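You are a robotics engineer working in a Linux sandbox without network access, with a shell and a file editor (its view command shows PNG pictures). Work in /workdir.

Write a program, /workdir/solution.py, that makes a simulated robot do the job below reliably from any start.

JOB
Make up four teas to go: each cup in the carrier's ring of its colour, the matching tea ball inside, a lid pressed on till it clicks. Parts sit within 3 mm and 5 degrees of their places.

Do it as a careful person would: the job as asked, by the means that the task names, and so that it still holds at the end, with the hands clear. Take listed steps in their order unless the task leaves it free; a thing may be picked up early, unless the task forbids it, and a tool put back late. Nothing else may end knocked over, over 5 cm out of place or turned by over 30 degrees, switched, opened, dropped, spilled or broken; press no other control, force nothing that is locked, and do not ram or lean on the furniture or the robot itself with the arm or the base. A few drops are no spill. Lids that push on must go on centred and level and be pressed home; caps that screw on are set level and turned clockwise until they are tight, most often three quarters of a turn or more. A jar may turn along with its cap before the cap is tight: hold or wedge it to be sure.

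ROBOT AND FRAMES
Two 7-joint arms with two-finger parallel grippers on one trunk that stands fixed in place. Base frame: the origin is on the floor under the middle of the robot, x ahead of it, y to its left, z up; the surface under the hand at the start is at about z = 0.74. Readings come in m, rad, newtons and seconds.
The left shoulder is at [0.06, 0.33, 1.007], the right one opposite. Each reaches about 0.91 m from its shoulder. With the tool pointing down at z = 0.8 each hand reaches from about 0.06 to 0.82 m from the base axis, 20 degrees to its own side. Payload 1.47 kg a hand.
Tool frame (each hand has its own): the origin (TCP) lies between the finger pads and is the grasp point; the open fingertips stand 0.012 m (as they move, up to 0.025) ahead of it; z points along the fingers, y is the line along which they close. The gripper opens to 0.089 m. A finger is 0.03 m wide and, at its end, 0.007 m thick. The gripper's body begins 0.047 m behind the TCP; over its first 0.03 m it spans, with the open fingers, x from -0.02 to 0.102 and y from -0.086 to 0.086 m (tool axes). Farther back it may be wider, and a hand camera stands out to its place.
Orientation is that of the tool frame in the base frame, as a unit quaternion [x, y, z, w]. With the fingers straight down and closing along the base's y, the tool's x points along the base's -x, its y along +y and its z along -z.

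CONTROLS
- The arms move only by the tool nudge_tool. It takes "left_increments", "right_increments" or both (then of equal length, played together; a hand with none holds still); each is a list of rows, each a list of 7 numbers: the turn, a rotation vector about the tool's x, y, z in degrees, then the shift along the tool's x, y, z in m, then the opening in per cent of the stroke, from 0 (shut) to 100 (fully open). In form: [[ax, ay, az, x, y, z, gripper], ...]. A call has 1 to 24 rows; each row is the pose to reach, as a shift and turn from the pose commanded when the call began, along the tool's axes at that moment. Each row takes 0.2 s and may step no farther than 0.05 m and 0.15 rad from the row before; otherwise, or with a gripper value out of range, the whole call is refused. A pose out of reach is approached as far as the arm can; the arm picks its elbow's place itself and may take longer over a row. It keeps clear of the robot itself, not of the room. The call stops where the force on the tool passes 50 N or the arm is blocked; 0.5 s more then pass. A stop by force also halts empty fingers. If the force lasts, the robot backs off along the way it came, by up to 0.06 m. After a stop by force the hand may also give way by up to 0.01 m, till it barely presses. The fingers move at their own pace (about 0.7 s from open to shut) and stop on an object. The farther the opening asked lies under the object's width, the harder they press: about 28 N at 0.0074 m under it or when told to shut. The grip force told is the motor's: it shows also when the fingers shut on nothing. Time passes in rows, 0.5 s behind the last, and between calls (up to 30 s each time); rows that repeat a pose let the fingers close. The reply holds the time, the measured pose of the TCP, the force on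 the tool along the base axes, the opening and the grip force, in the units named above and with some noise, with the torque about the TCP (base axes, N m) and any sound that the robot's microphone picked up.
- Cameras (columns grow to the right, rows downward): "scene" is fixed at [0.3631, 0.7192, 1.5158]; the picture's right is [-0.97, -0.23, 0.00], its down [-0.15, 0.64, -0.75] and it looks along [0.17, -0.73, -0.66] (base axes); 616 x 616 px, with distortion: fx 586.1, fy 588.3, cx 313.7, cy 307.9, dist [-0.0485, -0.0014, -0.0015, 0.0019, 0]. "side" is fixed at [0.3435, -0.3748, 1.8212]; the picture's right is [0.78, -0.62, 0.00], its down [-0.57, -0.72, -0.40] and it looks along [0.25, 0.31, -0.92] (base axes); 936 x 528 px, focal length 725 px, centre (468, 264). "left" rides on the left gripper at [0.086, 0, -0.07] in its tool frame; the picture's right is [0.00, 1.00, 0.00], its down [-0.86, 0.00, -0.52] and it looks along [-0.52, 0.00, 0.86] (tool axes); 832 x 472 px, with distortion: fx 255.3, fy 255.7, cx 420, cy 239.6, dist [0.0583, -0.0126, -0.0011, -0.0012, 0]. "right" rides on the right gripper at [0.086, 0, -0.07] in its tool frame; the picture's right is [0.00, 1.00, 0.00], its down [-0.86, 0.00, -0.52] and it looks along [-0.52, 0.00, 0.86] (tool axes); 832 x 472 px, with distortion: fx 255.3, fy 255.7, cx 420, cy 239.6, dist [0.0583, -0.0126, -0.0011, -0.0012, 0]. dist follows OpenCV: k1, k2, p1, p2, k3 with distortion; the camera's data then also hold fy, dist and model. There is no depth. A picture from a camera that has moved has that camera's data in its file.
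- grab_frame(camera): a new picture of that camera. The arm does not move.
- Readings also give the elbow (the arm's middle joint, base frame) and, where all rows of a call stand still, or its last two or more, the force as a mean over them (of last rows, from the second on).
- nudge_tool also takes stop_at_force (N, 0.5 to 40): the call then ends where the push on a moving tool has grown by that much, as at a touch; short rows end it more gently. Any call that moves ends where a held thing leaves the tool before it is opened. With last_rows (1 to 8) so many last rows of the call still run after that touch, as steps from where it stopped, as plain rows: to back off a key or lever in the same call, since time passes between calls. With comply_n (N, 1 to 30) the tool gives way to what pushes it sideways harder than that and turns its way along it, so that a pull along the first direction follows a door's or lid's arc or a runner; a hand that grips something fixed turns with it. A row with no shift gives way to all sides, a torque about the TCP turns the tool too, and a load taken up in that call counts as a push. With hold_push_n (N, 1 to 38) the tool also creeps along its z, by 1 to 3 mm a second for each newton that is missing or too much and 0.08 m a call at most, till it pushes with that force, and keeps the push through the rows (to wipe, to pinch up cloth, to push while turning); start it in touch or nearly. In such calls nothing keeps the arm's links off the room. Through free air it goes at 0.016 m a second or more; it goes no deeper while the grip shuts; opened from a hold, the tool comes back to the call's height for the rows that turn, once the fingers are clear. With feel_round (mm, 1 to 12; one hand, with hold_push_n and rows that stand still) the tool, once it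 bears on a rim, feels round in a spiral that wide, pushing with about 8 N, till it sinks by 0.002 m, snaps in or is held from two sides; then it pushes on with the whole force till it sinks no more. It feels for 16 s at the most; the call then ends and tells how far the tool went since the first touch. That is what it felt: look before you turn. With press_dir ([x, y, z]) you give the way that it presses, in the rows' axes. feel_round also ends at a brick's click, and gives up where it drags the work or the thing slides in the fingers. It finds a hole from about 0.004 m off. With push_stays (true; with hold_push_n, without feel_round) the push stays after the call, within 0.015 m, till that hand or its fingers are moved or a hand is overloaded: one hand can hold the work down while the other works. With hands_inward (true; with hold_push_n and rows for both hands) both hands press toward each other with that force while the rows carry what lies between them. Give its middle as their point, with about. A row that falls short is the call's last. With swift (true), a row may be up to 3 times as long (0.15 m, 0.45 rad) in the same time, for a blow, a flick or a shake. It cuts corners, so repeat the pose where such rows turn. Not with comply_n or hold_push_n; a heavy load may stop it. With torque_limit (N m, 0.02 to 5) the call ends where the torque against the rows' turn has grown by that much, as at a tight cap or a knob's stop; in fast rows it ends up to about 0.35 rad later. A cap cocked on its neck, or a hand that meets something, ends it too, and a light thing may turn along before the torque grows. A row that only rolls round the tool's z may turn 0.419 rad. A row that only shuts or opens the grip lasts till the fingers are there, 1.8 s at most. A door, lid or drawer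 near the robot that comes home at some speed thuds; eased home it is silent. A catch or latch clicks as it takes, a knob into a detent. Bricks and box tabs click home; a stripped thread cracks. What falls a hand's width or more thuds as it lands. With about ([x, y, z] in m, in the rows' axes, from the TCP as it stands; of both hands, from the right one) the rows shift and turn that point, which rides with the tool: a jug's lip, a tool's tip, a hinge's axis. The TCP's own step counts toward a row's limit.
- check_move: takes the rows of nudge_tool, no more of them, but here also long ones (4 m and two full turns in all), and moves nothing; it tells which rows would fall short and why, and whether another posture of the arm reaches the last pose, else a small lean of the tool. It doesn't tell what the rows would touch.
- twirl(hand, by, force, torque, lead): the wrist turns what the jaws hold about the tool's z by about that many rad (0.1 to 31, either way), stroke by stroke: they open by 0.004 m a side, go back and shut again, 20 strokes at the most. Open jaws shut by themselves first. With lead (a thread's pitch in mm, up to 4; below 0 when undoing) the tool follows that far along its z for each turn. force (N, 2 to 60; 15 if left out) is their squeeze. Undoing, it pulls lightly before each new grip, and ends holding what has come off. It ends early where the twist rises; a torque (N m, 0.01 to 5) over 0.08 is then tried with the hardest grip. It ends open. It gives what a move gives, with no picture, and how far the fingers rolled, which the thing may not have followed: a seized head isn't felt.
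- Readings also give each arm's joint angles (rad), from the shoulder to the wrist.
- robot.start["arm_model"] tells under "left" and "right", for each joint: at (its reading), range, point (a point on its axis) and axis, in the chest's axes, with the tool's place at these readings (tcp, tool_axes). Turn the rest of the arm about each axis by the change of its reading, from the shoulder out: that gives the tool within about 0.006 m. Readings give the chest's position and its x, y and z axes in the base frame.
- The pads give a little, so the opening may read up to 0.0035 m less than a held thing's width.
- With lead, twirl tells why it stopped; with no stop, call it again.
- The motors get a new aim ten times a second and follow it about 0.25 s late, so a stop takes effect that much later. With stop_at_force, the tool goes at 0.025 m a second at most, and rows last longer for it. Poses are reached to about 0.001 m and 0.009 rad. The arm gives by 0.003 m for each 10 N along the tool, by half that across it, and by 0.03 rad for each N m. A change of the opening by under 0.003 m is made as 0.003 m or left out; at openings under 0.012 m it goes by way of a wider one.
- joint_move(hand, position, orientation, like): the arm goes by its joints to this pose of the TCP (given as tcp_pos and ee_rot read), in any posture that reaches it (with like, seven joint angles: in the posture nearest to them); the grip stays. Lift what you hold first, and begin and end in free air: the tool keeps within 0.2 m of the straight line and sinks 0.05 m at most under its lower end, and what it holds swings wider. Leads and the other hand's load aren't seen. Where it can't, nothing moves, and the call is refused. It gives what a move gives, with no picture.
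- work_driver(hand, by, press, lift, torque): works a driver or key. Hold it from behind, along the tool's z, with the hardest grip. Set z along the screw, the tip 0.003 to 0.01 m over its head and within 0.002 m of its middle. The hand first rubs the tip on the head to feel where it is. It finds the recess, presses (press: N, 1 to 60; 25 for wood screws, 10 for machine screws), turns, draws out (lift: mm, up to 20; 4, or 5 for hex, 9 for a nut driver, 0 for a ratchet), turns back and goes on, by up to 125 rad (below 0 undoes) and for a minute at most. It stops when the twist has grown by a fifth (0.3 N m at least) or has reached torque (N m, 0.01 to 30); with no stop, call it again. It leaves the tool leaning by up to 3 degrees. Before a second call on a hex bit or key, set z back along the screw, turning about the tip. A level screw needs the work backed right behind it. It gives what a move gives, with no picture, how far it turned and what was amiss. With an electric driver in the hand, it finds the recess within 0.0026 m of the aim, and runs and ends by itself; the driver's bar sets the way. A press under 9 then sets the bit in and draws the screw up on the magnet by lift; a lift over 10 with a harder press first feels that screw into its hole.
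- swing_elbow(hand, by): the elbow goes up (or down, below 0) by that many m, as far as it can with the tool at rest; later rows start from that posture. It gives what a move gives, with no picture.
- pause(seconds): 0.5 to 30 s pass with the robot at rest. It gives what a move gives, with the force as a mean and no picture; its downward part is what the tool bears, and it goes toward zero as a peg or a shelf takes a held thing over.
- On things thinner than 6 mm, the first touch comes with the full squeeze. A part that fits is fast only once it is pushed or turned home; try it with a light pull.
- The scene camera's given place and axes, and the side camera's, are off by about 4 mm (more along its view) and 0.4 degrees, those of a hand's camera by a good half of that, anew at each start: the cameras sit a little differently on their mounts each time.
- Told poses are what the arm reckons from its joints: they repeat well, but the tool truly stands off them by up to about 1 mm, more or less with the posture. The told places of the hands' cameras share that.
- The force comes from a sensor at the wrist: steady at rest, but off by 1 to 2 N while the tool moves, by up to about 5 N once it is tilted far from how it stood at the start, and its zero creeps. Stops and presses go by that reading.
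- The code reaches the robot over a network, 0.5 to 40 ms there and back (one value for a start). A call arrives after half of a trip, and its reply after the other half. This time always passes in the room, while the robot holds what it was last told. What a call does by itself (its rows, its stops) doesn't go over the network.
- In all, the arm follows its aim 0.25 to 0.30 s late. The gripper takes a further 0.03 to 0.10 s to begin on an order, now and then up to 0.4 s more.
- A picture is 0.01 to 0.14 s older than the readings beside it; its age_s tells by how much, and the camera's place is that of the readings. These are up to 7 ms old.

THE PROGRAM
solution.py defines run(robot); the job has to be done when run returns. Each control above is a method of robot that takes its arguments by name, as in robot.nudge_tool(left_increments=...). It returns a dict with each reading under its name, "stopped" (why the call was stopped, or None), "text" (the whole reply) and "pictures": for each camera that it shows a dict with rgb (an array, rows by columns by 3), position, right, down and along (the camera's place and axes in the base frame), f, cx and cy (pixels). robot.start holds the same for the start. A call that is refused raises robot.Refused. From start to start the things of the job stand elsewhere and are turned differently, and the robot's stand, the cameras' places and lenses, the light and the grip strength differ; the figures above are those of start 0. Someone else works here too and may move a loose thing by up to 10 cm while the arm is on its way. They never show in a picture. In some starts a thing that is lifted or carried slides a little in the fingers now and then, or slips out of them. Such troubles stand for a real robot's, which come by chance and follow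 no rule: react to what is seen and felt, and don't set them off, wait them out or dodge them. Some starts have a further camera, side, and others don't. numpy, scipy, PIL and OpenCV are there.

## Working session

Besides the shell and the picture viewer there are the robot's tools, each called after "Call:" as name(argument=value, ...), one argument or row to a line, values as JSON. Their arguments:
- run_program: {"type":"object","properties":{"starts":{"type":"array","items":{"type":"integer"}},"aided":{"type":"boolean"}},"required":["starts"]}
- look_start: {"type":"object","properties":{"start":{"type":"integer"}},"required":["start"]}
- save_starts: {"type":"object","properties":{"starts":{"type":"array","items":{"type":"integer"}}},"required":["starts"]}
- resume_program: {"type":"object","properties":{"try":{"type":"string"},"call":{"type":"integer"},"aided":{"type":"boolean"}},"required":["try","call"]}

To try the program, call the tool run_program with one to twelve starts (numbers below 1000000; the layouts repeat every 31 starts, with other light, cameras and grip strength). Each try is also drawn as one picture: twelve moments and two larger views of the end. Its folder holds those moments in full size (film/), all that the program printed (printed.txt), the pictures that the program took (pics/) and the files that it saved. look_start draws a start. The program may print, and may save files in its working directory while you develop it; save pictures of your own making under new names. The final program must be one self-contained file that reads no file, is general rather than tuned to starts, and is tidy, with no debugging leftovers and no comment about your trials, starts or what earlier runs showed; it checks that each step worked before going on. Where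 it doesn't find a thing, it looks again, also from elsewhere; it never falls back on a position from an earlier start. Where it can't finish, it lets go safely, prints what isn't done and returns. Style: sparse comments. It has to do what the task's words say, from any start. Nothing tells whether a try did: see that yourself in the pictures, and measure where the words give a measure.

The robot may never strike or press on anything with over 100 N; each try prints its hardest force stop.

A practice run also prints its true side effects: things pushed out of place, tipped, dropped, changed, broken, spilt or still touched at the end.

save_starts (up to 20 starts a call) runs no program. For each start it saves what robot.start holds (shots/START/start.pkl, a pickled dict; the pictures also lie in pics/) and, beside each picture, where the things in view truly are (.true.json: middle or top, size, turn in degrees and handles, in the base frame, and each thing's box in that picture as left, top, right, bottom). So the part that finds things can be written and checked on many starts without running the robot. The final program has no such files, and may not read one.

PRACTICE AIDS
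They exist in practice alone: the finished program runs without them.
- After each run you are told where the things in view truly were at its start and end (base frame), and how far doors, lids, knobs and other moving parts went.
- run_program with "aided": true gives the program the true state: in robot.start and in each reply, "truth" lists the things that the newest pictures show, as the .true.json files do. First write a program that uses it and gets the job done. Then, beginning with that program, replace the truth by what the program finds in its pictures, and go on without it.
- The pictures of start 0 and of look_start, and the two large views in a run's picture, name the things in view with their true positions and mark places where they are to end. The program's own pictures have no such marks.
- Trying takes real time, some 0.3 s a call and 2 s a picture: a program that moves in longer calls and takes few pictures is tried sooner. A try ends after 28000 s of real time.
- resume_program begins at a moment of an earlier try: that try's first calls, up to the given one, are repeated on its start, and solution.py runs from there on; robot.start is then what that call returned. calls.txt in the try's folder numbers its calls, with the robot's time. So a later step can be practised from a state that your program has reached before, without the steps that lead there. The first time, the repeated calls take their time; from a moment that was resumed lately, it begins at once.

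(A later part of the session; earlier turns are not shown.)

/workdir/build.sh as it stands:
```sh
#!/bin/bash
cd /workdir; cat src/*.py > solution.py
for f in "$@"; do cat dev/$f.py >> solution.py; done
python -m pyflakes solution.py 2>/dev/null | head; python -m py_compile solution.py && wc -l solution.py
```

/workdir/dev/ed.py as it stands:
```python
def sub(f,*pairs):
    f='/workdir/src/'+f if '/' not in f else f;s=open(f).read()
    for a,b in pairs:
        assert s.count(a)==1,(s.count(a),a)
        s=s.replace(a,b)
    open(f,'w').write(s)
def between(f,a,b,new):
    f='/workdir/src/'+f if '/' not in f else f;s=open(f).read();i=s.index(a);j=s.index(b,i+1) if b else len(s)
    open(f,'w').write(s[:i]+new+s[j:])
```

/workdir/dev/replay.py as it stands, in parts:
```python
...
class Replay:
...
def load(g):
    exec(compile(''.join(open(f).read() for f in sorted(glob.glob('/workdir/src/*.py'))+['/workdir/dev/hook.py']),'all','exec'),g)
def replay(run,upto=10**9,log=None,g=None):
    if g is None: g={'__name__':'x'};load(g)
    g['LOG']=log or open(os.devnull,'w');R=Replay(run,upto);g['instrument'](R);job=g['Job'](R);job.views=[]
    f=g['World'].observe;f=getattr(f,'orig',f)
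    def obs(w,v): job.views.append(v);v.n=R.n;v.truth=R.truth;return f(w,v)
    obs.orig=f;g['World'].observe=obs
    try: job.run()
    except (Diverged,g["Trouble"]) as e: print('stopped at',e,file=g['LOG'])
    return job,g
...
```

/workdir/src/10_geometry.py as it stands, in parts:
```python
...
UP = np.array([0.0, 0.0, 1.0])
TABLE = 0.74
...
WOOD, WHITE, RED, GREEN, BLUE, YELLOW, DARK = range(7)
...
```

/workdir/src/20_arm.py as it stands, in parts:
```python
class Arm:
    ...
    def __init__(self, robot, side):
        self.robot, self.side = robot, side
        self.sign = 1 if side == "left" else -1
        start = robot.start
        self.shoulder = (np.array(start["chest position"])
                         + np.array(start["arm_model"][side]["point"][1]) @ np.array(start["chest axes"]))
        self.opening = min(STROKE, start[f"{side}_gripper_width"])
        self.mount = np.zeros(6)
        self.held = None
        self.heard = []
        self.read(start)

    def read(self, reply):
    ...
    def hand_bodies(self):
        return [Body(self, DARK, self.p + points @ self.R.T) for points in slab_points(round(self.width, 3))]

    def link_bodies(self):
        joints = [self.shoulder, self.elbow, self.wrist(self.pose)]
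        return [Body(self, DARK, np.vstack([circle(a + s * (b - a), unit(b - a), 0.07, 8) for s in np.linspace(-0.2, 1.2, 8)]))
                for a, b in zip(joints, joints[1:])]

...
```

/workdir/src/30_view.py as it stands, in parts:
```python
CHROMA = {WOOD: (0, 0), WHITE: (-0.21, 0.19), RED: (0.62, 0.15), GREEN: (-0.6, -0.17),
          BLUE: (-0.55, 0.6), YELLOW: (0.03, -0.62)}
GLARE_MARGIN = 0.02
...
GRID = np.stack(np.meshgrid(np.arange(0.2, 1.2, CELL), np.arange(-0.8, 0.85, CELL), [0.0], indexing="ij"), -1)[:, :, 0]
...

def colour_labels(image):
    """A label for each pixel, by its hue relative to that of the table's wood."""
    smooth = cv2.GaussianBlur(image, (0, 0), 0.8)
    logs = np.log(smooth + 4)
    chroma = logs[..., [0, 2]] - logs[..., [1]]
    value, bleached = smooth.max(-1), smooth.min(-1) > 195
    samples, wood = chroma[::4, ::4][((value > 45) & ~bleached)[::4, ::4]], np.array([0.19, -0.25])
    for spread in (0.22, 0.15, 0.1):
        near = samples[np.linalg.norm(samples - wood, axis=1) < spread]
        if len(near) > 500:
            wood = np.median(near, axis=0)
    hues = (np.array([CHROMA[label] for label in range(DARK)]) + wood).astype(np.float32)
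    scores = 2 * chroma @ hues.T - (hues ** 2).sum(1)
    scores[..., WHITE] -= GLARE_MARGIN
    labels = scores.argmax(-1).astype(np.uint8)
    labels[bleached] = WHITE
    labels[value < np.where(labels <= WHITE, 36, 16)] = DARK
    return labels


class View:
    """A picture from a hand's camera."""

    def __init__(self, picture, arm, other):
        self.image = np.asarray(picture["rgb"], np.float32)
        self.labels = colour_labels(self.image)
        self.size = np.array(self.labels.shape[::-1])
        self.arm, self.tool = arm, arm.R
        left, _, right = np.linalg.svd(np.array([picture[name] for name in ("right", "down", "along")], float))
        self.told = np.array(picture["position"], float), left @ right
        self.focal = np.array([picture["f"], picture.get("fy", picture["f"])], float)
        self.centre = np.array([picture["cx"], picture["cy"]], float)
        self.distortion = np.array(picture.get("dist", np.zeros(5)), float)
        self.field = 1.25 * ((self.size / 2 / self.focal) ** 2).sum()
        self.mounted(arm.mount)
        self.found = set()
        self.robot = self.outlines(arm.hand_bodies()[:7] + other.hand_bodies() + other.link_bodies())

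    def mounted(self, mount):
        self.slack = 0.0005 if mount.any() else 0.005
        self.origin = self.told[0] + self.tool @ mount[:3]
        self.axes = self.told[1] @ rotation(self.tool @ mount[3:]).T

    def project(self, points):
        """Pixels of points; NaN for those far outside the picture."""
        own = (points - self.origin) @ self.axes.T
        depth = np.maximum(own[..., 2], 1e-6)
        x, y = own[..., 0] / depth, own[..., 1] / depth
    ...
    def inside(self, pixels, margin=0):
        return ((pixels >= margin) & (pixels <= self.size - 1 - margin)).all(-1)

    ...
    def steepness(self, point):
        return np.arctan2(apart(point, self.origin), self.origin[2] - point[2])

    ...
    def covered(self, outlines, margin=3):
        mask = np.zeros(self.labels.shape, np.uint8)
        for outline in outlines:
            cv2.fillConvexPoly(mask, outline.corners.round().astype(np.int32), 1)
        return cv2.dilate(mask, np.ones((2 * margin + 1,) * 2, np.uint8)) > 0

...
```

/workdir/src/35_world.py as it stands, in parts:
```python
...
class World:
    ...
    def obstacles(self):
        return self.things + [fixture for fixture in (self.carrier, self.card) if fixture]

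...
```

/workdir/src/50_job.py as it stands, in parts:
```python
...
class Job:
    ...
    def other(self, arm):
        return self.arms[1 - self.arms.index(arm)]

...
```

```bash
cd /workdir && cat > dev/stress.py <<'E'
"""python dev/stress.py run... : each recorded view again under other light; prints what changes"""
import sys;sys.path.insert(0,'/workdir/dev')
from replay import *
import copy,cv2,collections
g={'__name__':'x'};load(g);W=g['World'];orig=W.observe
# target (value, r-g, b-g, blur, noise)
T={'bright':(190,.17,-.22,0,0),'brightblue':(180,.04,-.10,0,0),'dark':(62,.17,-.22,0,1),'blue':(110,.02,-.08,0,0),'warm':(130,.31,-.34,0,0),'green':(110,.03,-.32,0,0),'pink':(110,.31,-.10,0,0),'blur':(100,.17,-.22,.9,2)}
if os.environ.get('T'):T={k:T[k] for k in os.environ['T'].split(',')}
def wood(im):
    sm=cv2.GaussianBlur(im,(0,0),.8);l=np.log(sm+4);c=(l[...,[0,2]]-l[...,[1]])[:300:4,::4];v=sm.max(-1)[:300:4,::4];w=np.array([.19,-.25]);ok=v>45
    for sp in(.22,.15,.1):
        m=ok&(np.linalg.norm(c-w,axis=-1)<sp)
        if m.sum()>100:w=np.median(c[m],0)
    return np.median(v[m]),*w
rng=np.random.default_rng(0)
for run in sys.argv[1:]:
    base={s:wood(np.array(Image.open(f'{run}/pics/000_{s}.png').convert('RGB'),np.float32)) for s in('left','right')}
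    ev=collections.defaultdict(list);dev=collections.defaultdict(list)
    def obs(w,v):
        res={}
        for name,(val,r,b,blur,noise) in T.items():
            v0,r0,b0=base[v.arm.side];gain=np.exp([r-r0,0,b-b0]);gain*=val/v0/gain[0]
            im=v.image*gain
            im[v.image.min(-1)>250]=np.maximum(im[v.image.min(-1)>250],255*min(1,1.3*gain.min()))
            if blur:im=cv2.GaussianBlur(im,(0,0),blur)
            im=np.clip(im+noise*rng.standard_normal(im.shape),0,255).astype(np.float32)
            memo={id(x):x for x in(v.arm.robot,w.bare,w.card_edge,w.looks,v.image,v.labels,v.robot)}
            w2,v2=copy.deepcopy((w,v),memo);v2.image=im;v2.labels=g['colour_labels'](im)
            pairs=list(zip(w.obstacles(),w2.obstacles()));orig(w2,v2);res[name]=(w2,v2,pairs,im)
        n0=len(w.things);orig(w,v)
        for name,(w2,v2,pairs,im) in res.items():
            k=len(ev[name])
            for a,b in pairs:
                if isinstance(a,g['Card']):continue
                nm='carrier' if isinstance(a,g['Carrier']) else str(a)+'*'*bool(a.seat);pa,pb=(a.origin,b.origin) if nm=='carrier' else (a.foot,b.foot)
                st=np.degrees(v.steepness(pa if nm!='carrier' else pa+.776*g['UP']))
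                if a in w.obstacles() and b not in w2.obstacles(): ev[name].append(f'#{v.n} DROP {nm} {st:.0f}')
                elif a in v.found and b not in v2.found and (st<25 or nm=='carrier' and st<45 or v.arm.held and a is v.arm.held.thing): ev[name].append(f'#{v.n} unseen {nm} {st:.0f}')
                elif a in v.found and b in v2.found and v.arm.mount.any():
                    d=1000*np.linalg.norm(pa-pb)
                    if st<25 or nm=='carrier': dev[name].append(d)
                    if d>(1 if st<25 or nm=='carrier' else 3): ev[name].append(f'#{v.n} {nm} {d:.1f}mm {st:.0f}')
            for t in w2.things:
                if all(t is not b for a,b in pairs) and not any((u.kind,u.colour)==(t.kind,t.colour) and g['apart'](u.foot,t.foot)<.02 for u in w.things): ev[name].append(f'#{v.n} NEW {t} {t.foot[:2].round(2)}')
            if len(ev[name])>k and os.environ.get('SAVE'): Image.fromarray(im.astype(np.uint8)).save(f'/tmp/s_{run[-3:]}_{name}_{v.n}.png')
    W.observe=obs;obs.orig=obs
    job,_=replay(run,g=g);W.observe=orig
    print(run,len(job.views),'views',np.round(list(base.values()),2).tolist())
    for name in T: print('  ',name,'dev p50/p95 %.2f %.2f'%tuple(np.percentile(dev[name],[50,95])),len(ev[name]),'; '.join(ev[name][:9]),flush=True)
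E
(python dev/stress.py runs/033_start226 runs/033_start229 > /tmp/s1.txt 2>&1 &) ; python dev/stress.py runs/033_start224 runs/033_start233 > /tmp/s2.txt 2>&1; sleep 20; cat /tmp/s1.txt /tmp/s2.txt | cut -c1-330
```

```text
runs/033_start226 66 views [[111.55999755859375, 0.20999999344348907, -0.20000000298023224], [108.62000274658203, 0.1899999976158142, -0.20999999344348907]]
   bright dev p50/p95 0.04 0.16 0 
   brightblue dev p50/p95 0.03 0.43 10 #43 unseen red cup* 0; #80 unseen green cup* 0; #99 unseen blue cup* 1; #155 unseen green cup* 1; #174 unseen blue cup* 0; #245 unseen lid* 1; #267 unseen lid* 1; #269 unseen lid* 1; #273 unseen lid* 1
   dark dev p50/p95 0.01 0.04 1 #65 lid 7.9mm 44
   blue dev p50/p95 0.01 0.04 1 #6 NEW blue ball [ 0.6  -0.17]
   warm dev p50/p95 0.01 0.03 1 #6 NEW blue ball [ 0.6  -0.17]
   green dev p50/p95 0.00 0.02 0 
   pink dev p50/p95 0.00 0.01 0 
   blur dev p50/p95 0.02 0.08 1 #11 NEW yellow ball [ 0.34 -0.04]
runs/033_start229 70 views [[95.7699966430664, 0.20000000298023224, -0.17000000178813934], [101.41999816894531, 0.17000000178813934, -0.23999999463558197]]
   bright dev p50/p95 0.02 0.16 1 #7 NEW yellow ball [ 0.48 -0.43]
   brightblue dev p50/p95 0.04 0.44 6 #80 unseen green cup* 1; #153 unseen green cup* 0; #251 unseen lid* 0; #274 unseen lid* 1; #294 unseen lid* 0; #297 unseen lid* 1
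   dark dev p50/p95 0.01 0.02 0 
   blue dev p50/p95 0.01 0.06 0 
   warm dev p50/p95 0.00 0.03 0 
   green dev p50/p95 0.00 0.03 1 #7 NEW yellow ball [ 0.48 -0.43]
   pink dev p50/p95 0.00 0.01 0 
   blur dev p50/p95 0.02 0.08 1 #7 NEW yellow ball [ 0.48 -0.43]
red lid: the left arm was stopped: the arm fell short
runs/033_start224 53 views [[129.60000610351562, 0.10000000149011612, -0.1599999964237213], [177.44000244140625, 0.14000000059604645, -0.1599999964237213]]
   bright dev p50/p95 0.02 0.10 1 #5 NEW green cup [ 0.63 -0.09]
   brightblue dev p50/p95 0.03 0.27 5 #17 unseen lid 14; #95 unseen green cup* 1; #114 unseen blue cup* 1; #168 unseen green cup* 1; #186 unseen blue cup* 0
   dark dev p50/p95 0.02 0.31 1 #123 lid 6.5mm 38
   blue dev p50/p95 0.01 0.22 0 
   warm dev p50/p95 0.01 0.19 3 #6 DROP lid 38; #6 DROP lid 48; #6 DROP blue cup 59
   green dev p50/p95 0.01 0.28 0 
   pink dev p50/p95 0.01 0.26 0 
   blur dev p50/p95 0.03 0.25 0 
runs/033_start233 71 views [[108.3499984741211, 0.1599999964237213, -0.18000000715255737], [97.23999786376953, 0.14000000059604645, -0.1599999964237213]]
   bright dev p50/p95 0.06 0.30 1 #259 unseen lid* 1
   brightblue dev p50/p95 0.07 0.35 16 #9 unseen lid 7; #41 unseen red cup* 0; #72 unseen yellow cup* 0; #90 unseen green cup* 1; #109 unseen blue cup* 0; #125 unseen red cup* 0; #144 unseen yellow cup* 0; #162 unseen green cup* 0; #179 unseen blue cup* 1
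   dark dev p50/p95 0.01 0.11 4 #7 NEW yellow ball [ 0.76 -0.16]; #51 yellow cup 5.3mm 6; #81 green cup 2.8mm 11; #248 unseen lid 39
   blue dev p50/p95 0.01 0.08 1 #7 NEW yellow ball [ 0.76 -0.16]
   warm dev p50/p95 0.01 0.05 3 #7 NEW yellow ball [ 0.76 -0.16]; #44 DROP yellow cup 3; #47 DROP yellow cup 5
   green dev p50/p95 0.01 0.03 0 
   pink dev p50/p95 0.00 0.02 1 #7 NEW yellow ball [ 0.76 -0.16]
   blur dev p50/p95 0.03 0.12 1 #7 NEW yellow ball [ 0.76 -0.16]
```

```bash
cd /workdir && sed -i 's/smooth.min(-1) > 195/smooth[..., 1:].min(-1) > 238/' src/30_view.py && (T=brightblue,bright python dev/stress.py runs/033_start226 runs/033_start224 > /tmp/s1.txt 2>&1 &) ; SAVE=1 T=brightblue,warm,dark python dev/stress.py runs/033_start233 > /tmp/s2.txt 2>&1; sleep 25; cat /tmp/s1.txt /tmp/s2.txt | cut -c1-330; python - <<'E'
import sys;sys.path.insert(0,'dev')
from replay import *
g={'__name__':'x'};load(g)
pal=np.array([[150,110,70],[255,255,255],[255,0,0],[0,200,0],[0,0,255],[255,255,0],[0,0,0]],np.uint8);rows=[]
for f in ['runs/033_start224/pics/277_left.png','/tmp/s_233_warm_44.png','/tmp/s_233_dark_51.png']:
    im=np.array(Image.open(f).convert('RGB'));rows.append(np.vstack([im,pal[g['colour_labels'](im.astype(np.float32))]]))
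Image.fromarray(np.hstack(rows)).resize((1660,628)).save('/tmp/a.png')
E
```

```text
runs/033_start226 66 views [[111.55999755859375, 0.20999999344348907, -0.20000000298023224], [108.62000274658203, 0.1899999976158142, -0.20999999344348907]]
   brightblue dev p50/p95 0.05 0.34 0 
   bright dev p50/p95 0.04 0.16 0 
red lid: the left arm was stopped: the arm fell short
runs/033_start224 53 views [[129.60000610351562, 0.10000000149011612, -0.1599999964237213], [177.44000244140625, 0.14000000059604645, -0.1599999964237213]]
   brightblue dev p50/p95 0.03 0.19 0 
   bright dev p50/p95 0.02 0.10 1 #5 NEW green cup [ 0.63 -0.09]
runs/033_start233 71 views [[108.3499984741211, 0.1599999964237213, -0.18000000715255737], [97.23999786376953, 0.14000000059604645, -0.1599999964237213]]
   brightblue dev p50/p95 0.11 0.46 2 #179 blue cup* 1.2mm 1; #259 unseen lid* 1
   warm dev p50/p95 0.01 0.05 3 #7 NEW yellow ball [ 0.76 -0.16]; #44 DROP yellow cup 3; #47 DROP yellow cup 5
   dark dev p50/p95 0.01 0.09 4 #7 NEW yellow ball [ 0.76 -0.16]; #51 yellow cup 4.1mm 6; #81 green cup 2.9mm 11; #248 unseen lid 39
```

View /tmp/a.png

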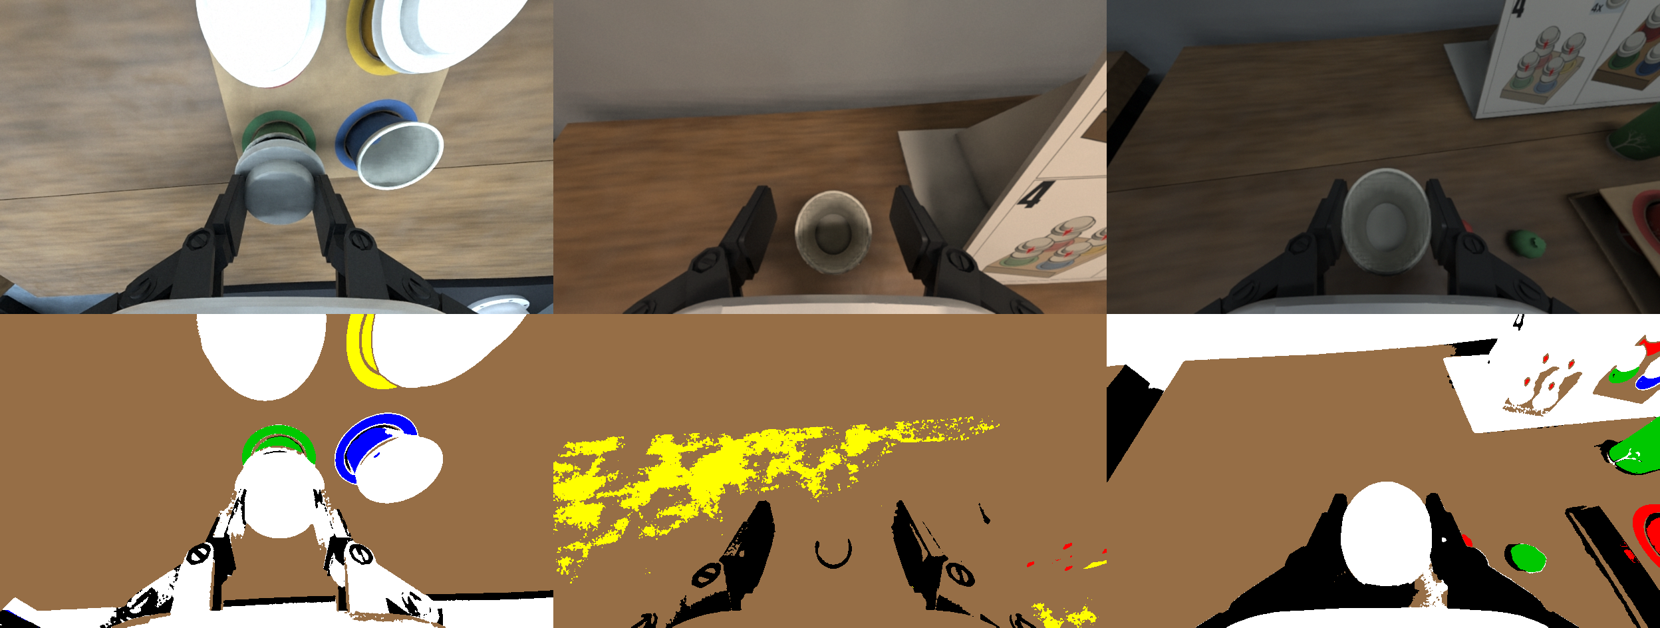

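```bash
cd /workdir && cp src/30_view.py /tmp/30_old.py && python - <<'E'
import sys;sys.path.insert(0,'dev')
from ed import *
between('30_view.py','def colour_labels','class View','''def hues_of(image):
    logs = np.log(cv2.GaussianBlur(image, (0, 0), 0.8) + 4)
    return logs[..., [0, 2]] - logs[..., [1]]


def colour_labels(image, wood):
    """A label for each pixel, by its hue relative to that of the table's wood."""
    smooth, chroma = cv2.GaussianBlur(image, (0, 0), 0.8), hues_of(image)
    value, bleached = smooth.max(-1), smooth[..., 1:].min(-1) > 238
    samples = chroma[::4, ::4][((value > 45) & ~bleached)[::4, ::4]]
    for spread in (0.12, 0.1):
        near = samples[np.linalg.norm(samples - wood, axis=1) < spread]
        if len(near) > 500:
            wood = np.median(near, axis=0)
    hues = (np.array([CHROMA[label] for label in range(DARK)]) + wood).astype(np.float32)
    scores = 2 * chroma @ hues.T - (hues ** 2).sum(1)
    scores[..., WHITE] -= GLARE_MARGIN
    labels = scores.argmax(-1).astype(np.uint8)
    labels[bleached] = WHITE
    labels[value < np.where(labels <= WHITE, 36, 16)] = DARK
    return labels


''')
sub('30_view.py',('''        self.labels = colour_labels(self.image)
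        self.size = np.array(self.labels.shape[::-1])
''','''        self.size = np.array(self.image.shape[1::-1])
'''),('''other.hand_bodies() + other.link_bodies())
''','''other.hand_bodies() + other.link_bodies())
        if arm.wood is None:
            arm.wood = self.table_hue()
        self.labels = colour_labels(self.image, arm.wood)

    def table_hue(self):
        points = GRID[(np.abs(GRID[..., 0] - 0.62) < 0.25) & (np.abs(GRID[..., 1]) < 0.55)]
        pixels = self.project(points + TABLE * UP)
        column, row = pixels[self.inside(pixels)].astype(int).T
        return np.median(hues_of(self.image)[row, column][~self.covered(self.robot)[row, column]], axis=0)
'''),('np.zeros(self.labels.shape, np.uint8)','np.zeros(self.image.shape[:2], np.uint8)'))
sub('20_arm.py',('''        self.mount = np.zeros(6)
''','''        self.mount, self.wood = np.zeros(6), None
'''))
sub('/workdir/dev/stress.py',("v2.labels=g['colour_labels'](im)","v2.labels=g['colour_labels'](im,first.setdefault((name,v.arm.side),v2.table_hue()) if (name,v.arm.side) not in first else first[name,v.arm.side])"),("ev=collections.defaultdict(list);","first={};ev=collections.defaultdict(list);"))
E
cat > /tmp/cmp.py <<'E'
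import sys;sys.path.insert(0,'/workdir/dev')
from replay import *
import cv2
g={'__name__':'x'};load(g);o=dict(g);exec(open('/tmp/30_old.py').read(),o)
for run in sys.argv[1:]:
    R=Replay(run);A={s:g['Arm'](R,s) for s in('left','right')};d=[];k=0
    for n,(name,kw,r) in enumerate(R.calls):
        if not isinstance(r,dict):continue
        if 'left_tcp_pos' in r:
            for a in A.values():a.read(r)
        if name=='grab_frame':
            k+=1;s=kw['camera']
            if A[s].wood is not None and k%3: continue
            p=dict(r['pictures'][s],rgb=np.array(Image.open(r['file']).convert('RGB')));v=g['View'](p,A[s],A['left' if s=='right' else 'right'])
            d.append(((v.labels!=o['colour_labels'](v.image))[:380].mean(),n))
    print(run[-12:],[a.wood.round(2).tolist() for a in A.values()],'max diff %.4f #%d'%max(d))
E
python /tmp/cmp.py runs/032_* | awk '{print $1,$(NF-1),$NF}' | tr '\n' ';' & T=warm,blue,pink,green python dev/stress.py runs/033_start233 runs/033_start224 | cut -c1-250; wait
```

```text
032_start201 0.0003 #214;032_start202 0.0008 #172;032_start203 0.0005 #191;032_start204 0.0003 #99;032_start205 0.0101 #98;032_start217 0.0006 #278;032_start218 0.0007 #149;032_start219 0.0029 #97;032_start220 0.0017 #195;032_start221 0.0004 #104;032_start222 0.0006 #237;032_start223 0.0003 #149;runs/033_start233 71 views [[108.3499984741211, 0.1599999964237213, -0.18000000715255737], [97.23999786376953, 0.14000000059604645, -0.1599999964237213]]
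   warm dev p50/p95 0.01 0.05 1 #7 NEW yellow ball [ 0.76 -0.16]
   blue dev p50/p95 0.01 0.08 1 #7 NEW yellow ball [ 0.76 -0.16]
   pink dev p50/p95 0.00 0.02 1 #7 NEW yellow ball [ 0.76 -0.16]
   green dev p50/p95 0.01 0.03 0 
red lid: the left arm was stopped: the arm fell short
runs/033_start224 53 views [[129.60000610351562, 0.10000000149011612, -0.1599999964237213], [177.44000244140625, 0.14000000059604645, -0.1599999964237213]]
   warm dev p50/p95 0.01 0.19 0 
   blue dev p50/p95 0.01 0.05 20 #6 DROP lid 38; #6 DROP lid 48; #17 DROP lid 14; #19 DROP lid 41; #21 DROP lid 40; #36 DROP lid 45; #36 DROP lid 30; #86 DROP lid 46; #86 unseen red cup* 14
   pink dev p50/p95 0.01 0.25 0 
   green dev p50/p95 0.01 0.27 0 
```

```bash
cd /workdir; ./build.sh hook
```

```text
1834 solution.py
```

Call:
run_program(
  starts=[224,235,236,248,249,250,251,252,253,254,255,256],
)

```text
start 224: the program ran to its end; ended at 415 s after 283 calls; force stops 0; side effects: none; picture: runs/034_start224/film.png
truly, at the start (base frame, m): red cup middle [0.395, -0.216, 0.776], turned 169.0 degrees; red tea ball middle [0.535, 0.292, 0.754], turned 92.0 degrees; yellow cup middle [0.618, 0.447, 0.776], turned -131.0 degrees; yellow tea ball middle [0.46, -0.342, 0.754], turned 54.0 degrees; green cup middle [0.623, -0.079, 0.776], turned 18.0 degrees; green tea ball middle [0.757, 0.312, 0.754], turned -11.0 degrees; blue cup middle [0.44, 0.118, 0.776], turned 140.0 degrees; blue tea ball middle [0.649, -0.163, 0.754], turned -141.0 degrees; cup lid middle [0.45, 0.265, 0.751], turned -135.0 degrees; cup lid middle [0.556, -0.21, 0.751], turned 106.0 degrees; cup lid middle [0.654, 0.283, 0.751], turned -17.0 degrees; cup lid middle [0.452, -0.126, 0.751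], turned 180.0 degrees; cup carrier middle [0.605, 0.1, 0.758], turned -90.0 degrees
truly, at the end (base frame, m): red cup middle [0.653, 0.149, 0.78], turned -179.0 degrees; red tea ball middle [0.655, 0.149, 0.763], turned 94.0 degrees; yellow cup middle [0.654, 0.051, 0.78], turned -137.0 degrees; yellow tea ball middle [0.655, 0.052, 0.763], turned 60.0 degrees; green cup middle [0.558, 0.147, 0.78], turned 22.0 degrees; green tea ball middle [0.559, 0.147, 0.763], turned -16.0 degrees; blue cup middle [0.558, 0.053, 0.78], turned 125.0 degrees; blue tea ball middle [0.558, 0.052, 0.763], turned -135.0 degrees; cup lid middle [0.558, 0.147, 0.821], turned -132.0 degrees; cup lid middle [0.558, 0.053, 0.821], turned 116.0 degrees; cup lid middle [0.653, 0.149, 0.821], turned -13.0 degrees; cup lid middle [0.654, 0.051, 0.821], turned -172.0 degrees

start 235: the program ran to its end; ended at 403 s after 280 calls; force stops 0; side effects: none; picture: runs/034_start235/film.png
truly, at the start (base frame, m): red cup middle [0.598, -0.125, 0.776], turned 65.0 degrees; red tea ball middle [0.627, 0.243, 0.754], turned 54.0 degrees; yellow cup middle [0.408, 0.34, 0.776], turned 22.0 degrees; yellow tea ball middle [0.705, -0.135, 0.754], turned 175.0 degrees; green cup middle [0.728, -0.316, 0.776], turned 42.0 degrees; green tea ball middle [0.555, 0.187, 0.754], turned -69.0 degrees; blue cup middle [0.409, 0.183, 0.776], turned 127.0 degrees; blue tea ball middle [0.443, -0.065, 0.754], turned -149.0 degrees; cup lid middle [0.556, 0.387, 0.751], turned -16.0 degrees; cup lid middle [0.549, -0.231, 0.751], turned -88.0 degrees; cup lid middle [0.729, 0.369, 0.751], turned 57.0 degrees; cup lid middle [0.617, -0.361, 0.751], turned -168.0 degrees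; cup carrier middle [0.605, 0.05, 0.758], turned -90.0 degrees
truly, at the end (base frame, m): red cup middle [0.653, 0.098, 0.78], turned 68.0 degrees; yellow cup middle [0.653, 0.003, 0.78], turned -24.0 degrees; yellow tea ball middle [0.654, 0.003, 0.763], turned 174.0 degrees; green cup middle [0.559, 0.098, 0.78], turned 52.0 degrees; green tea ball middle [0.559, 0.097, 0.763], turned -63.0 degrees; blue cup middle [0.557, 0.003, 0.78], turned 115.0 degrees; blue tea ball middle [0.558, 0.003, 0.763], turned -150.0 degrees; cup lid middle [0.559, 0.098, 0.821], turned -17.0 degrees; cup lid middle [0.653, 0.003, 0.821], turned -85.0 degrees; cup lid middle [0.653, 0.098, 0.821], turned 47.0 degrees; cup lid middle [0.557, 0.003, 0.821], turned -160.0 degrees

start 236: the program ran to its end; ended at 463 s after 313 calls; force stops 0; side effects: none; picture: runs/034_start236/film.png
truly, at the start (base frame, m): red cup middle [0.405, 0.063, 0.776], turned -46.0 degrees; red tea ball middle [0.511, 0.148, 0.754], turned 18.0 degrees; yellow cup middle [0.7, 0.225, 0.776], turned 18.0 degrees; yellow tea ball middle [0.758, -0.111, 0.754], turned -139.0 degrees; green cup middle [0.643, -0.249, 0.776], turned 83.0 degrees; green tea ball middle [0.679, 0.318, 0.754], turned -119.0 degrees; blue cup middle [0.53, 0.248, 0.776], turned 19.0 degrees; blue tea ball middle [0.563, -0.341, 0.754], turned 71.0 degrees; cup lid middle [0.346, 0.284, 0.751], turned 131.0 degrees; cup lid middle [0.357, -0.103, 0.751], turned -73.0 degrees; cup lid middle [0.681, 0.427, 0.751], turned 22.0 degrees; cup lid middle [0.37, -0.285, 0.751], turned 140.0 degrees; cup carrier middle [0.605, 0.0, 0.758], turned -90.0 degrees
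truly, at the end (base frame, m): red cup middle [0.655, 0.048, 0.78], turned -49.0 degrees; red tea ball middle [0.655, 0.048, 0.763], turned 14.0 degrees; yellow cup middle [0.654, -0.047, 0.78], turned -22.0 degrees; yellow tea ball middle [0.654, -0.047, 0.763], turned -145.0 degrees; green cup middle [0.558, 0.048, 0.78], turned 97.0 degrees; green tea ball middle [0.558, 0.048, 0.763], turned -131.0 degrees; blue cup middle [0.558, -0.049, 0.78], turned -8.0 degrees; blue tea ball middle [0.559, -0.049, 0.763], turned 71.0 degrees; cup lid middle [0.558, 0.048, 0.821], turned 126.0 degrees; cup lid middle [0.655, 0.048, 0.821], turned -74.0 degrees; cup lid middle [0.558, -0.049, 0.821], turned 5.0 degrees; cup lid middle [0.654, -0.047, 0.821], turned 143.0 degrees

start 248: the program ran to its end; ended at 507 s after 351 calls; force stops 0; side effects: none; picture: runs/034_start248/film.png
truly, at the start (base frame, m): red cup middle [0.669, -0.268, 0.776], turned -21.0 degrees; red tea ball middle [0.44, 0.237, 0.754], turned -98.0 degrees; yellow cup middle [0.478, -0.023, 0.776], turned -119.0 degrees; yellow tea ball middle [0.81, -0.438, 0.754], turned 157.0 degrees; green cup middle [0.833, -0.097, 0.776], turned -167.0 degrees; green tea ball middle [0.355, 0.208, 0.754], turned 143.0 degrees; blue cup middle [0.449, 0.141, 0.776], turned -112.0 degrees; blue tea ball middle [0.415, -0.172, 0.754], turned -81.0 degrees; cup lid middle [0.754, 0.339, 0.751], turned 12.0 degrees; cup lid middle [0.54, -0.338, 0.751], turned -71.0 degrees; cup lid middle [0.562, 0.111, 0.751], turned -91.0 degrees; cup lid middle [0.663, -0.392, 0.751], turned -99.0 degrees; cup carrier middle [0.655, -0.05, 0.758], turned -90.0 degrees
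truly, at the end (base frame, m): red cup middle [0.703, -0.001, 0.78], turned -15.0 degrees; red tea ball middle [0.704, -0.002, 0.763], turned -83.0 degrees; yellow cup middle [0.705, -0.098, 0.78], turned -121.0 degrees; yellow tea ball middle [0.705, -0.099, 0.763], turned 166.0 degrees; green cup middle [0.606, -0.002, 0.78], turned -165.0 degrees; green tea ball middle [0.606, -0.002, 0.763], turned 133.0 degrees; blue cup middle [0.607, -0.097, 0.78], turned -141.0 degrees; blue tea ball middle [0.608, -0.096, 0.763], turned -83.0 degrees; cup lid middle [0.606, -0.002, 0.821], turned 9.0 degrees; cup lid middle [0.705, -0.098, 0.821], turned -65.0 degrees; cup lid middle [0.703, -0.001, 0.821], turned -100.0 degrees; cup lid middle [0.607, -0.097, 0.821], turned -85.0 degrees
blue cup: the blue cup slipped out

start 249: the program ran to its end; ended at 457 s after 308 calls; force stops 0; side effects: none; picture: runs/034_start249/film.png
truly, at the start (base frame, m): red cup middle [0.406, -0.098, 0.776], turned 79.0 degrees; red tea ball middle [0.644, 0.164, 0.754], turned -23.0 degrees; yellow cup middle [0.741, 0.271, 0.776], turned 56.0 degrees; yellow tea ball middle [0.772, -0.244, 0.754], turned 59.0 degrees; green cup middle [0.512, -0.282, 0.776], turned -4.0 degrees; green tea ball middle [0.802, 0.045, 0.754], turned -40.0 degrees; blue cup middle [0.446, 0.023, 0.776], turned 164.0 degrees; blue tea ball middle [0.7, -0.341, 0.754], turned 75.0 degrees; cup lid middle [0.757, 0.172, 0.751], turned -96.0 degrees; cup lid middle [0.623, -0.431, 0.751], turned -119.0 degrees; cup lid middle [0.485, 0.198, 0.751], turned 56.0 degrees; cup lid middle [0.822, -0.092, 0.751], turned -76.0 degrees; cup carrier middle [0.655, 0.0, 0.758],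 turned -90.0 degrees
truly, at the end (base frame, m): red cup middle [0.703, 0.048, 0.78], turned 91.0 degrees; red tea ball middle [0.704, 0.048, 0.763], turned -33.0 degrees; yellow cup middle [0.704, -0.047, 0.78], turned 25.0 degrees; yellow tea ball middle [0.704, -0.047, 0.763], turned 62.0 degrees; green cup middle [0.608, 0.048, 0.78], turned 9.0 degrees; green tea ball middle [0.608, 0.047, 0.763], turned -33.0 degrees; blue cup middle [0.608, -0.048, 0.78], turned 167.0 degrees; blue tea ball middle [0.608, -0.049, 0.763], turned 87.0 degrees; cup lid middle [0.703, 0.048, 0.821], turned -92.0 degrees; cup lid middle [0.608, -0.048, 0.821], turned -112.0 degrees; cup lid middle [0.608, 0.048, 0.821], turned 47.0 degrees; cup lid middle [0.704, -0.047, 0.821], turned -76.0 degrees

start 250: the program ran to its end; ended at 479 s after 339 calls; force stops 0; side effects: none; picture: runs/034_start250/film.png
truly, at the start (base frame, m): red cup middle [0.448, -0.05, 0.776], turned -131.0 degrees; red tea ball middle [0.386, 0.212, 0.754], turned -83.0 degrees; yellow cup middle [0.613, 0.5, 0.776], turned -170.0 degrees; yellow tea ball middle [0.58, -0.116, 0.754], turned 143.0 degrees; green cup middle [0.68, -0.282, 0.776], turned 82.0 degrees; green tea ball middle [0.414, 0.423, 0.754], turned -96.0 degrees; blue cup middle [0.665, 0.304, 0.776], turned -77.0 degrees; blue tea ball middle [0.562, -0.178, 0.754], turned -6.0 degrees; cup lid middle [0.529, 0.603, 0.751], turned 61.0 degrees; cup lid middle [0.441, 0.091, 0.751], turned -157.0 degrees; cup lid middle [0.872, 0.465, 0.751], turned -147.0 degrees; cup lid middle [0.748, -0.056, 0.751], turned 114.0 degrees; cup carrier middle [0.655, 0.15, 0.758], turned -90.0 degrees
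truly, at the end (base frame, m): red cup middle [0.704, 0.197, 0.78], turned -129.0 degrees; red tea ball middle [0.704, 0.197, 0.763], turned -76.0 degrees; yellow cup middle [0.704, 0.101, 0.78], turned 153.0 degrees; yellow tea ball middle [0.704, 0.102, 0.763], turned 149.0 degrees; green cup middle [0.608, 0.197, 0.78], turned 118.0 degrees; blue cup middle [0.608, 0.102, 0.78], turned -112.0 degrees; blue tea ball middle [0.608, 0.101, 0.763], turned 1.0 degrees; cup lid middle [0.608, 0.102, 0.821], turned 38.0 degrees; cup lid middle [0.704, 0.101, 0.821], turned -160.0 degrees; cup lid middle [0.608, 0.197, 0.821], turned -155.0 degrees; cup lid middle [0.704, 0.197, 0.821], turned 114.0 degrees; cup carrier middle [0.656, 0.15, 0.758], turned -90.0 degrees
yellow cup: the yellow cup slipped out

start 251: the program ran to its end; ended at 446 s after 303 calls; force stops 0; side effects: none; picture: runs/034_start251/film.png
truly, at the start (base frame, m): red cup middle [0.408, -0.272, 0.776], turned 82.0 degrees; red tea ball middle [0.569, 0.375, 0.754], turned 90.0 degrees; yellow cup middle [0.359, 0.027, 0.776], turned 131.0 degrees; yellow tea ball middle [0.903, -0.182, 0.754], turned 47.0 degrees; green cup middle [0.556, -0.235, 0.776], turned -102.0 degrees; green tea ball middle [0.631, 0.383, 0.754], turned 118.0 degrees; blue cup middle [0.45, 0.393, 0.776], turned 22.0 degrees; blue tea ball middle [0.551, -0.39, 0.754], turned 38.0 degrees; cup lid middle [0.444, 0.129, 0.751], turned 106.0 degrees; cup lid middle [0.777, -0.386, 0.751], turned -11.0 degrees; cup lid middle [0.593, 0.244, 0.751], turned 97.0 degrees; cup lid middle [0.677, -0.244, 0.751], turned 130.0 degrees; cup carrier middle [0.605, 0.0, 0.758], turned -90.0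 degrees; leaflet middle [0.849, 0.075, 0.873], turned -86.0 degrees
truly, at the end (base frame, m): red cup middle [0.654, 0.048, 0.78], turned 88.0 degrees; yellow cup middle [0.653, -0.047, 0.78], turned 122.0 degrees; yellow tea ball middle [0.653, -0.048, 0.763], turned 12.0 degrees; green cup middle [0.558, 0.047, 0.78], turned -90.0 degrees; blue cup middle [0.558, -0.048, 0.78], turned -25.0 degrees; blue tea ball middle [0.558, -0.047, 0.763], turned 44.0 degrees; cup lid middle [0.558, 0.047, 0.821], turned 104.0 degrees; cup lid middle [0.558, -0.048, 0.821], turned -7.0 degrees; cup lid middle [0.654, 0.048, 0.821], turned 96.0 degrees; cup lid middle [0.653, -0.047, 0.821], turned 131.0 degrees

start 252: the program ran to its end; ended at 427 s after 299 calls; force stops 0; side effects: none; picture: runs/034_start252/film.png
truly, at the start (base frame, m): red cup middle [0.341, 0.078, 0.776], turned 154.0 degrees; red tea ball middle [0.761, 0.307, 0.754], turned 143.0 degrees; yellow cup middle [0.441, 0.333, 0.776], turned 91.0 degrees; yellow tea ball middle [0.586, 0.0, 0.754], turned -179.0 degrees; green cup middle [0.295, -0.074, 0.776], turned -72.0 degrees; green tea ball middle [0.581, 0.286, 0.754], turned -168.0 degrees; blue cup middle [0.656, 0.562, 0.776], turned -11.0 degrees; blue tea ball middle [0.764, 0.005, 0.754], turned 93.0 degrees; cup lid middle [0.538, 0.446, 0.751], turned 73.0 degrees; cup lid middle [0.617, -0.103, 0.751], turned -94.0 degrees; cup lid middle [0.688, 0.43, 0.751], turned 14.0 degrees; cup lid middle [0.75, -0.147, 0.751], turned -98.0 degrees; cup carrier middle [0.605, 0.15, 0.758], turned -90.0 degrees
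truly, at the end (base frame, m): red cup middle [0.655, 0.198, 0.78], turned 169.0 degrees; red tea ball middle [0.655, 0.197, 0.763], turned 148.0 degrees; yellow cup middle [0.654, 0.102, 0.78], turned 55.0 degrees; yellow tea ball middle [0.654, 0.102, 0.763], turned 176.0 degrees; green cup middle [0.557, 0.197, 0.78], turned -58.0 degrees; green tea ball middle [0.558, 0.197, 0.763], turned -148.0 degrees; blue cup middle [0.558, 0.102, 0.78], turned -72.0 degrees; blue tea ball middle [0.558, 0.102, 0.763], turned 110.0 degrees; cup lid middle [0.557, 0.197, 0.821], turned 61.0 degrees; cup lid middle [0.654, 0.102, 0.821], turned -92.0 degrees; cup lid middle [0.655, 0.198, 0.821], turned 9.0 degrees; cup lid middle [0.558, 0.102, 0.821], turned -102.0 degrees; cup carrier middle [0.606, 0.15, 0.758], turned -90.0 degrees

start 253: the program ran to its end; ended at 447 s after 293 calls; force stops 0; side effects: none; picture: runs/034_start253/film.png
truly, at the start (base frame, m): red cup middle [0.698, 0.169, 0.776], turned -68.0 degrees; red tea ball middle [0.582, 0.15, 0.754], turned -107.0 degrees; yellow cup middle [0.372, 0.359, 0.776], turned 124.0 degrees; yellow tea ball middle [0.731, -0.227, 0.754], turned 33.0 degrees; green cup middle [0.744, -0.152, 0.776], turned 107.0 degrees; green tea ball middle [0.532, 0.151, 0.754], turned 39.0 degrees; blue cup middle [0.556, 0.298, 0.776], turned -52.0 degrees; blue tea ball middle [0.694, -0.38, 0.754], turned -160.0 degrees; cup lid middle [0.717, 0.316, 0.751], turned -60.0 degrees; cup lid middle [0.623, -0.269, 0.751], turned 97.0 degrees; cup lid middle [0.482, 0.455, 0.751], turned 56.0 degrees; cup lid middle [0.627, -0.463, 0.751], turned 126.0 degrees; cup carrier middle [0.605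, 0.0, 0.758], turned -90.0 degrees; leaflet middle [0.929, -0.091, 0.873], turned -95.0 degrees
truly, at the end (base frame, m): red cup middle [0.652, 0.048, 0.78], turned -71.0 degrees; red tea ball middle [0.653, 0.048, 0.763], turned -114.0 degrees; yellow cup middle [0.654, -0.048, 0.78], turned 86.0 degrees; yellow tea ball middle [0.654, -0.048, 0.763], turned 34.0 degrees; green cup middle [0.559, 0.048, 0.78], turned 114.0 degrees; blue cup middle [0.558, -0.047, 0.78], turned -86.0 degrees; cup lid middle [0.652, 0.048, 0.821], turned -70.0 degrees; cup lid middle [0.654, -0.048, 0.821], turned 101.0 degrees; cup lid middle [0.559, 0.048, 0.821], turned 40.0 degrees; cup lid middle [0.558, -0.047, 0.821], turned 138.0 degrees

start 254: the program ran to its end; ended at 428 s after 295 calls; force stops 0; side effects: none; picture: runs/034_start254/film.png
truly, at the start (base frame, m): red cup middle [0.609, -0.176, 0.776], turned 59.0 degrees; red tea ball middle [0.529, 0.076, 0.754], turned 90.0 degrees; yellow cup middle [0.741, 0.385, 0.776], turned -124.0 degrees; yellow tea ball middle [0.568, 0.023, 0.754], turned -125.0 degrees; green cup middle [0.733, -0.142, 0.776], turned -160.0 degrees; green tea ball middle [0.542, 0.121, 0.754], turned 91.0 degrees; blue cup middle [0.75, 0.508, 0.776], turned -66.0 degrees; blue tea ball middle [0.81, -0.356, 0.754], turned 11.0 degrees; cup lid middle [0.627, 0.271, 0.751], turned -16.0 degrees; cup lid middle [0.661, -0.292, 0.751], turned 9.0 degrees; cup lid middle [0.822, 0.27, 0.751], turned -52.0 degrees; cup lid middle [0.884, -0.261, 0.751], turned 101.0 degrees; cup carrier middle [0.705, 0.05, 0.758], turned -90.0 degrees
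truly, at the end (base frame, m): red cup middle [0.753, 0.097, 0.78], turned 60.0 degrees; red tea ball middle [0.754, 0.097, 0.763], turned 145.0 degrees; yellow cup middle [0.752, 0.002, 0.78], turned -165.0 degrees; yellow tea ball middle [0.752, 0.002, 0.763], turned -130.0 degrees; green cup middle [0.656, 0.098, 0.78], turned -157.0 degrees; green tea ball middle [0.657, 0.099, 0.763], turned 93.0 degrees; blue cup middle [0.657, 0.001, 0.78], turned -125.0 degrees; blue tea ball middle [0.657, 0.002, 0.763], turned 14.0 degrees; cup lid middle [0.656, 0.098, 0.821], turned -16.0 degrees; cup lid middle [0.657, 0.001, 0.821], turned 20.0 degrees; cup lid middle [0.753, 0.097, 0.821], turned -54.0 degrees; cup lid middle [0.752, 0.002, 0.821], turned 111.0 degrees

start 255: the program ran to its end; ended at 433 s after 296 calls; force stops 0; side effects: none; picture: runs/034_start255/film.png
truly, at the start (base frame, m): red cup middle [0.395, -0.216, 0.776], turned 169.0 degrees; red tea ball middle [0.535, 0.292, 0.754], turned 92.0 degrees; yellow cup middle [0.618, 0.447, 0.776], turned -131.0 degrees; yellow tea ball middle [0.46, -0.342, 0.754], turned 54.0 degrees; green cup middle [0.623, -0.079, 0.776], turned 18.0 degrees; green tea ball middle [0.757, 0.311, 0.754], turned -11.0 degrees; blue cup middle [0.441, 0.118, 0.776], turned 140.0 degrees; blue tea ball middle [0.649, -0.164, 0.754], turned -141.0 degrees; cup lid middle [0.45, 0.265, 0.751], turned -135.0 degrees; cup lid middle [0.556, -0.211, 0.751], turned 106.0 degrees; cup lid middle [0.655, 0.282, 0.751], turned -17.0 degrees; cup lid middle [0.452, -0.126, 0.751], turned 180.0 degrees; cup carrier middle [0.605, 0.1, 0.758], turned -90.0 degrees
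truly, at the end (base frame, m): red cup middle [0.654, 0.149, 0.78], turned -179.0 degrees; red tea ball middle [0.655, 0.149, 0.763], turned 95.0 degrees; yellow cup middle [0.654, 0.052, 0.78], turned 177.0 degrees; yellow tea ball middle [0.654, 0.053, 0.763], turned 59.0 degrees; green cup middle [0.557, 0.147, 0.78], turned 22.0 degrees; green tea ball middle [0.557, 0.147, 0.763], turned -16.0 degrees; blue cup middle [0.557, 0.052, 0.78], turned 117.0 degrees; blue tea ball middle [0.557, 0.053, 0.763], turned -135.0 degrees; cup lid middle [0.557, 0.147, 0.821], turned -132.0 degrees; cup lid middle [0.557, 0.052, 0.821], turned 115.0 degrees; cup lid middle [0.654, 0.149, 0.821], turned -14.0 degrees; cup lid middle [0.654, 0.052, 0.821], turned -172.0 degrees

start 256: the program ran to its end; ended at 427 s after 292 calls; force stops 0; side effects: none; picture: runs/034_start256/film.png
truly, at the start (base frame, m): red cup middle [0.435, 0.054, 0.776], turned 114.0 degrees; red tea ball middle [0.448, 0.448, 0.754], turned 73.0 degrees; yellow cup middle [0.553, 0.203, 0.776], turned 22.0 degrees; yellow tea ball middle [0.425, -0.025, 0.754], turned 94.0 degrees; green cup middle [0.658, -0.191, 0.776], turned 94.0 degrees; green tea ball middle [0.789, 0.299, 0.754], turned 109.0 degrees; blue cup middle [0.402, 0.181, 0.776], turned -62.0 degrees; blue tea ball middle [0.632, -0.376, 0.754], turned -17.0 degrees; cup lid middle [0.636, 0.352, 0.751], turned 118.0 degrees; cup lid middle [0.462, -0.154, 0.751], turned 96.0 degrees; cup lid middle [0.677, 0.182, 0.751], turned 22.0 degrees; cup lid middle [0.423, -0.368, 0.751], turned -24.0 degrees; cup carrier middle [0.605, 0.0, 0.758], turned -90.0 degrees
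truly, at the end (base frame, m): red cup middle [0.653, 0.047, 0.78], turned 112.0 degrees; yellow cup middle [0.653, -0.048, 0.78], turned -11.0 degrees; yellow tea ball middle [0.653, -0.049, 0.763], turned 95.0 degrees; green cup middle [0.558, 0.048, 0.78], turned 104.0 degrees; green tea ball middle [0.558, 0.049, 0.763], turned 97.0 degrees; blue cup middle [0.557, -0.047, 0.78], turned -75.0 degrees; blue tea ball middle [0.559, -0.047, 0.763], turned -14.0 degrees; cup lid middle [0.558, 0.048, 0.821], turned 117.0 degrees; cup lid middle [0.653, -0.048, 0.821], turned 98.0 degrees; cup lid middle [0.653, 0.047, 0.821], turned 23.0 degrees; cup lid middle [0.557, -0.047, 0.821], turned -18.0 degrees
```

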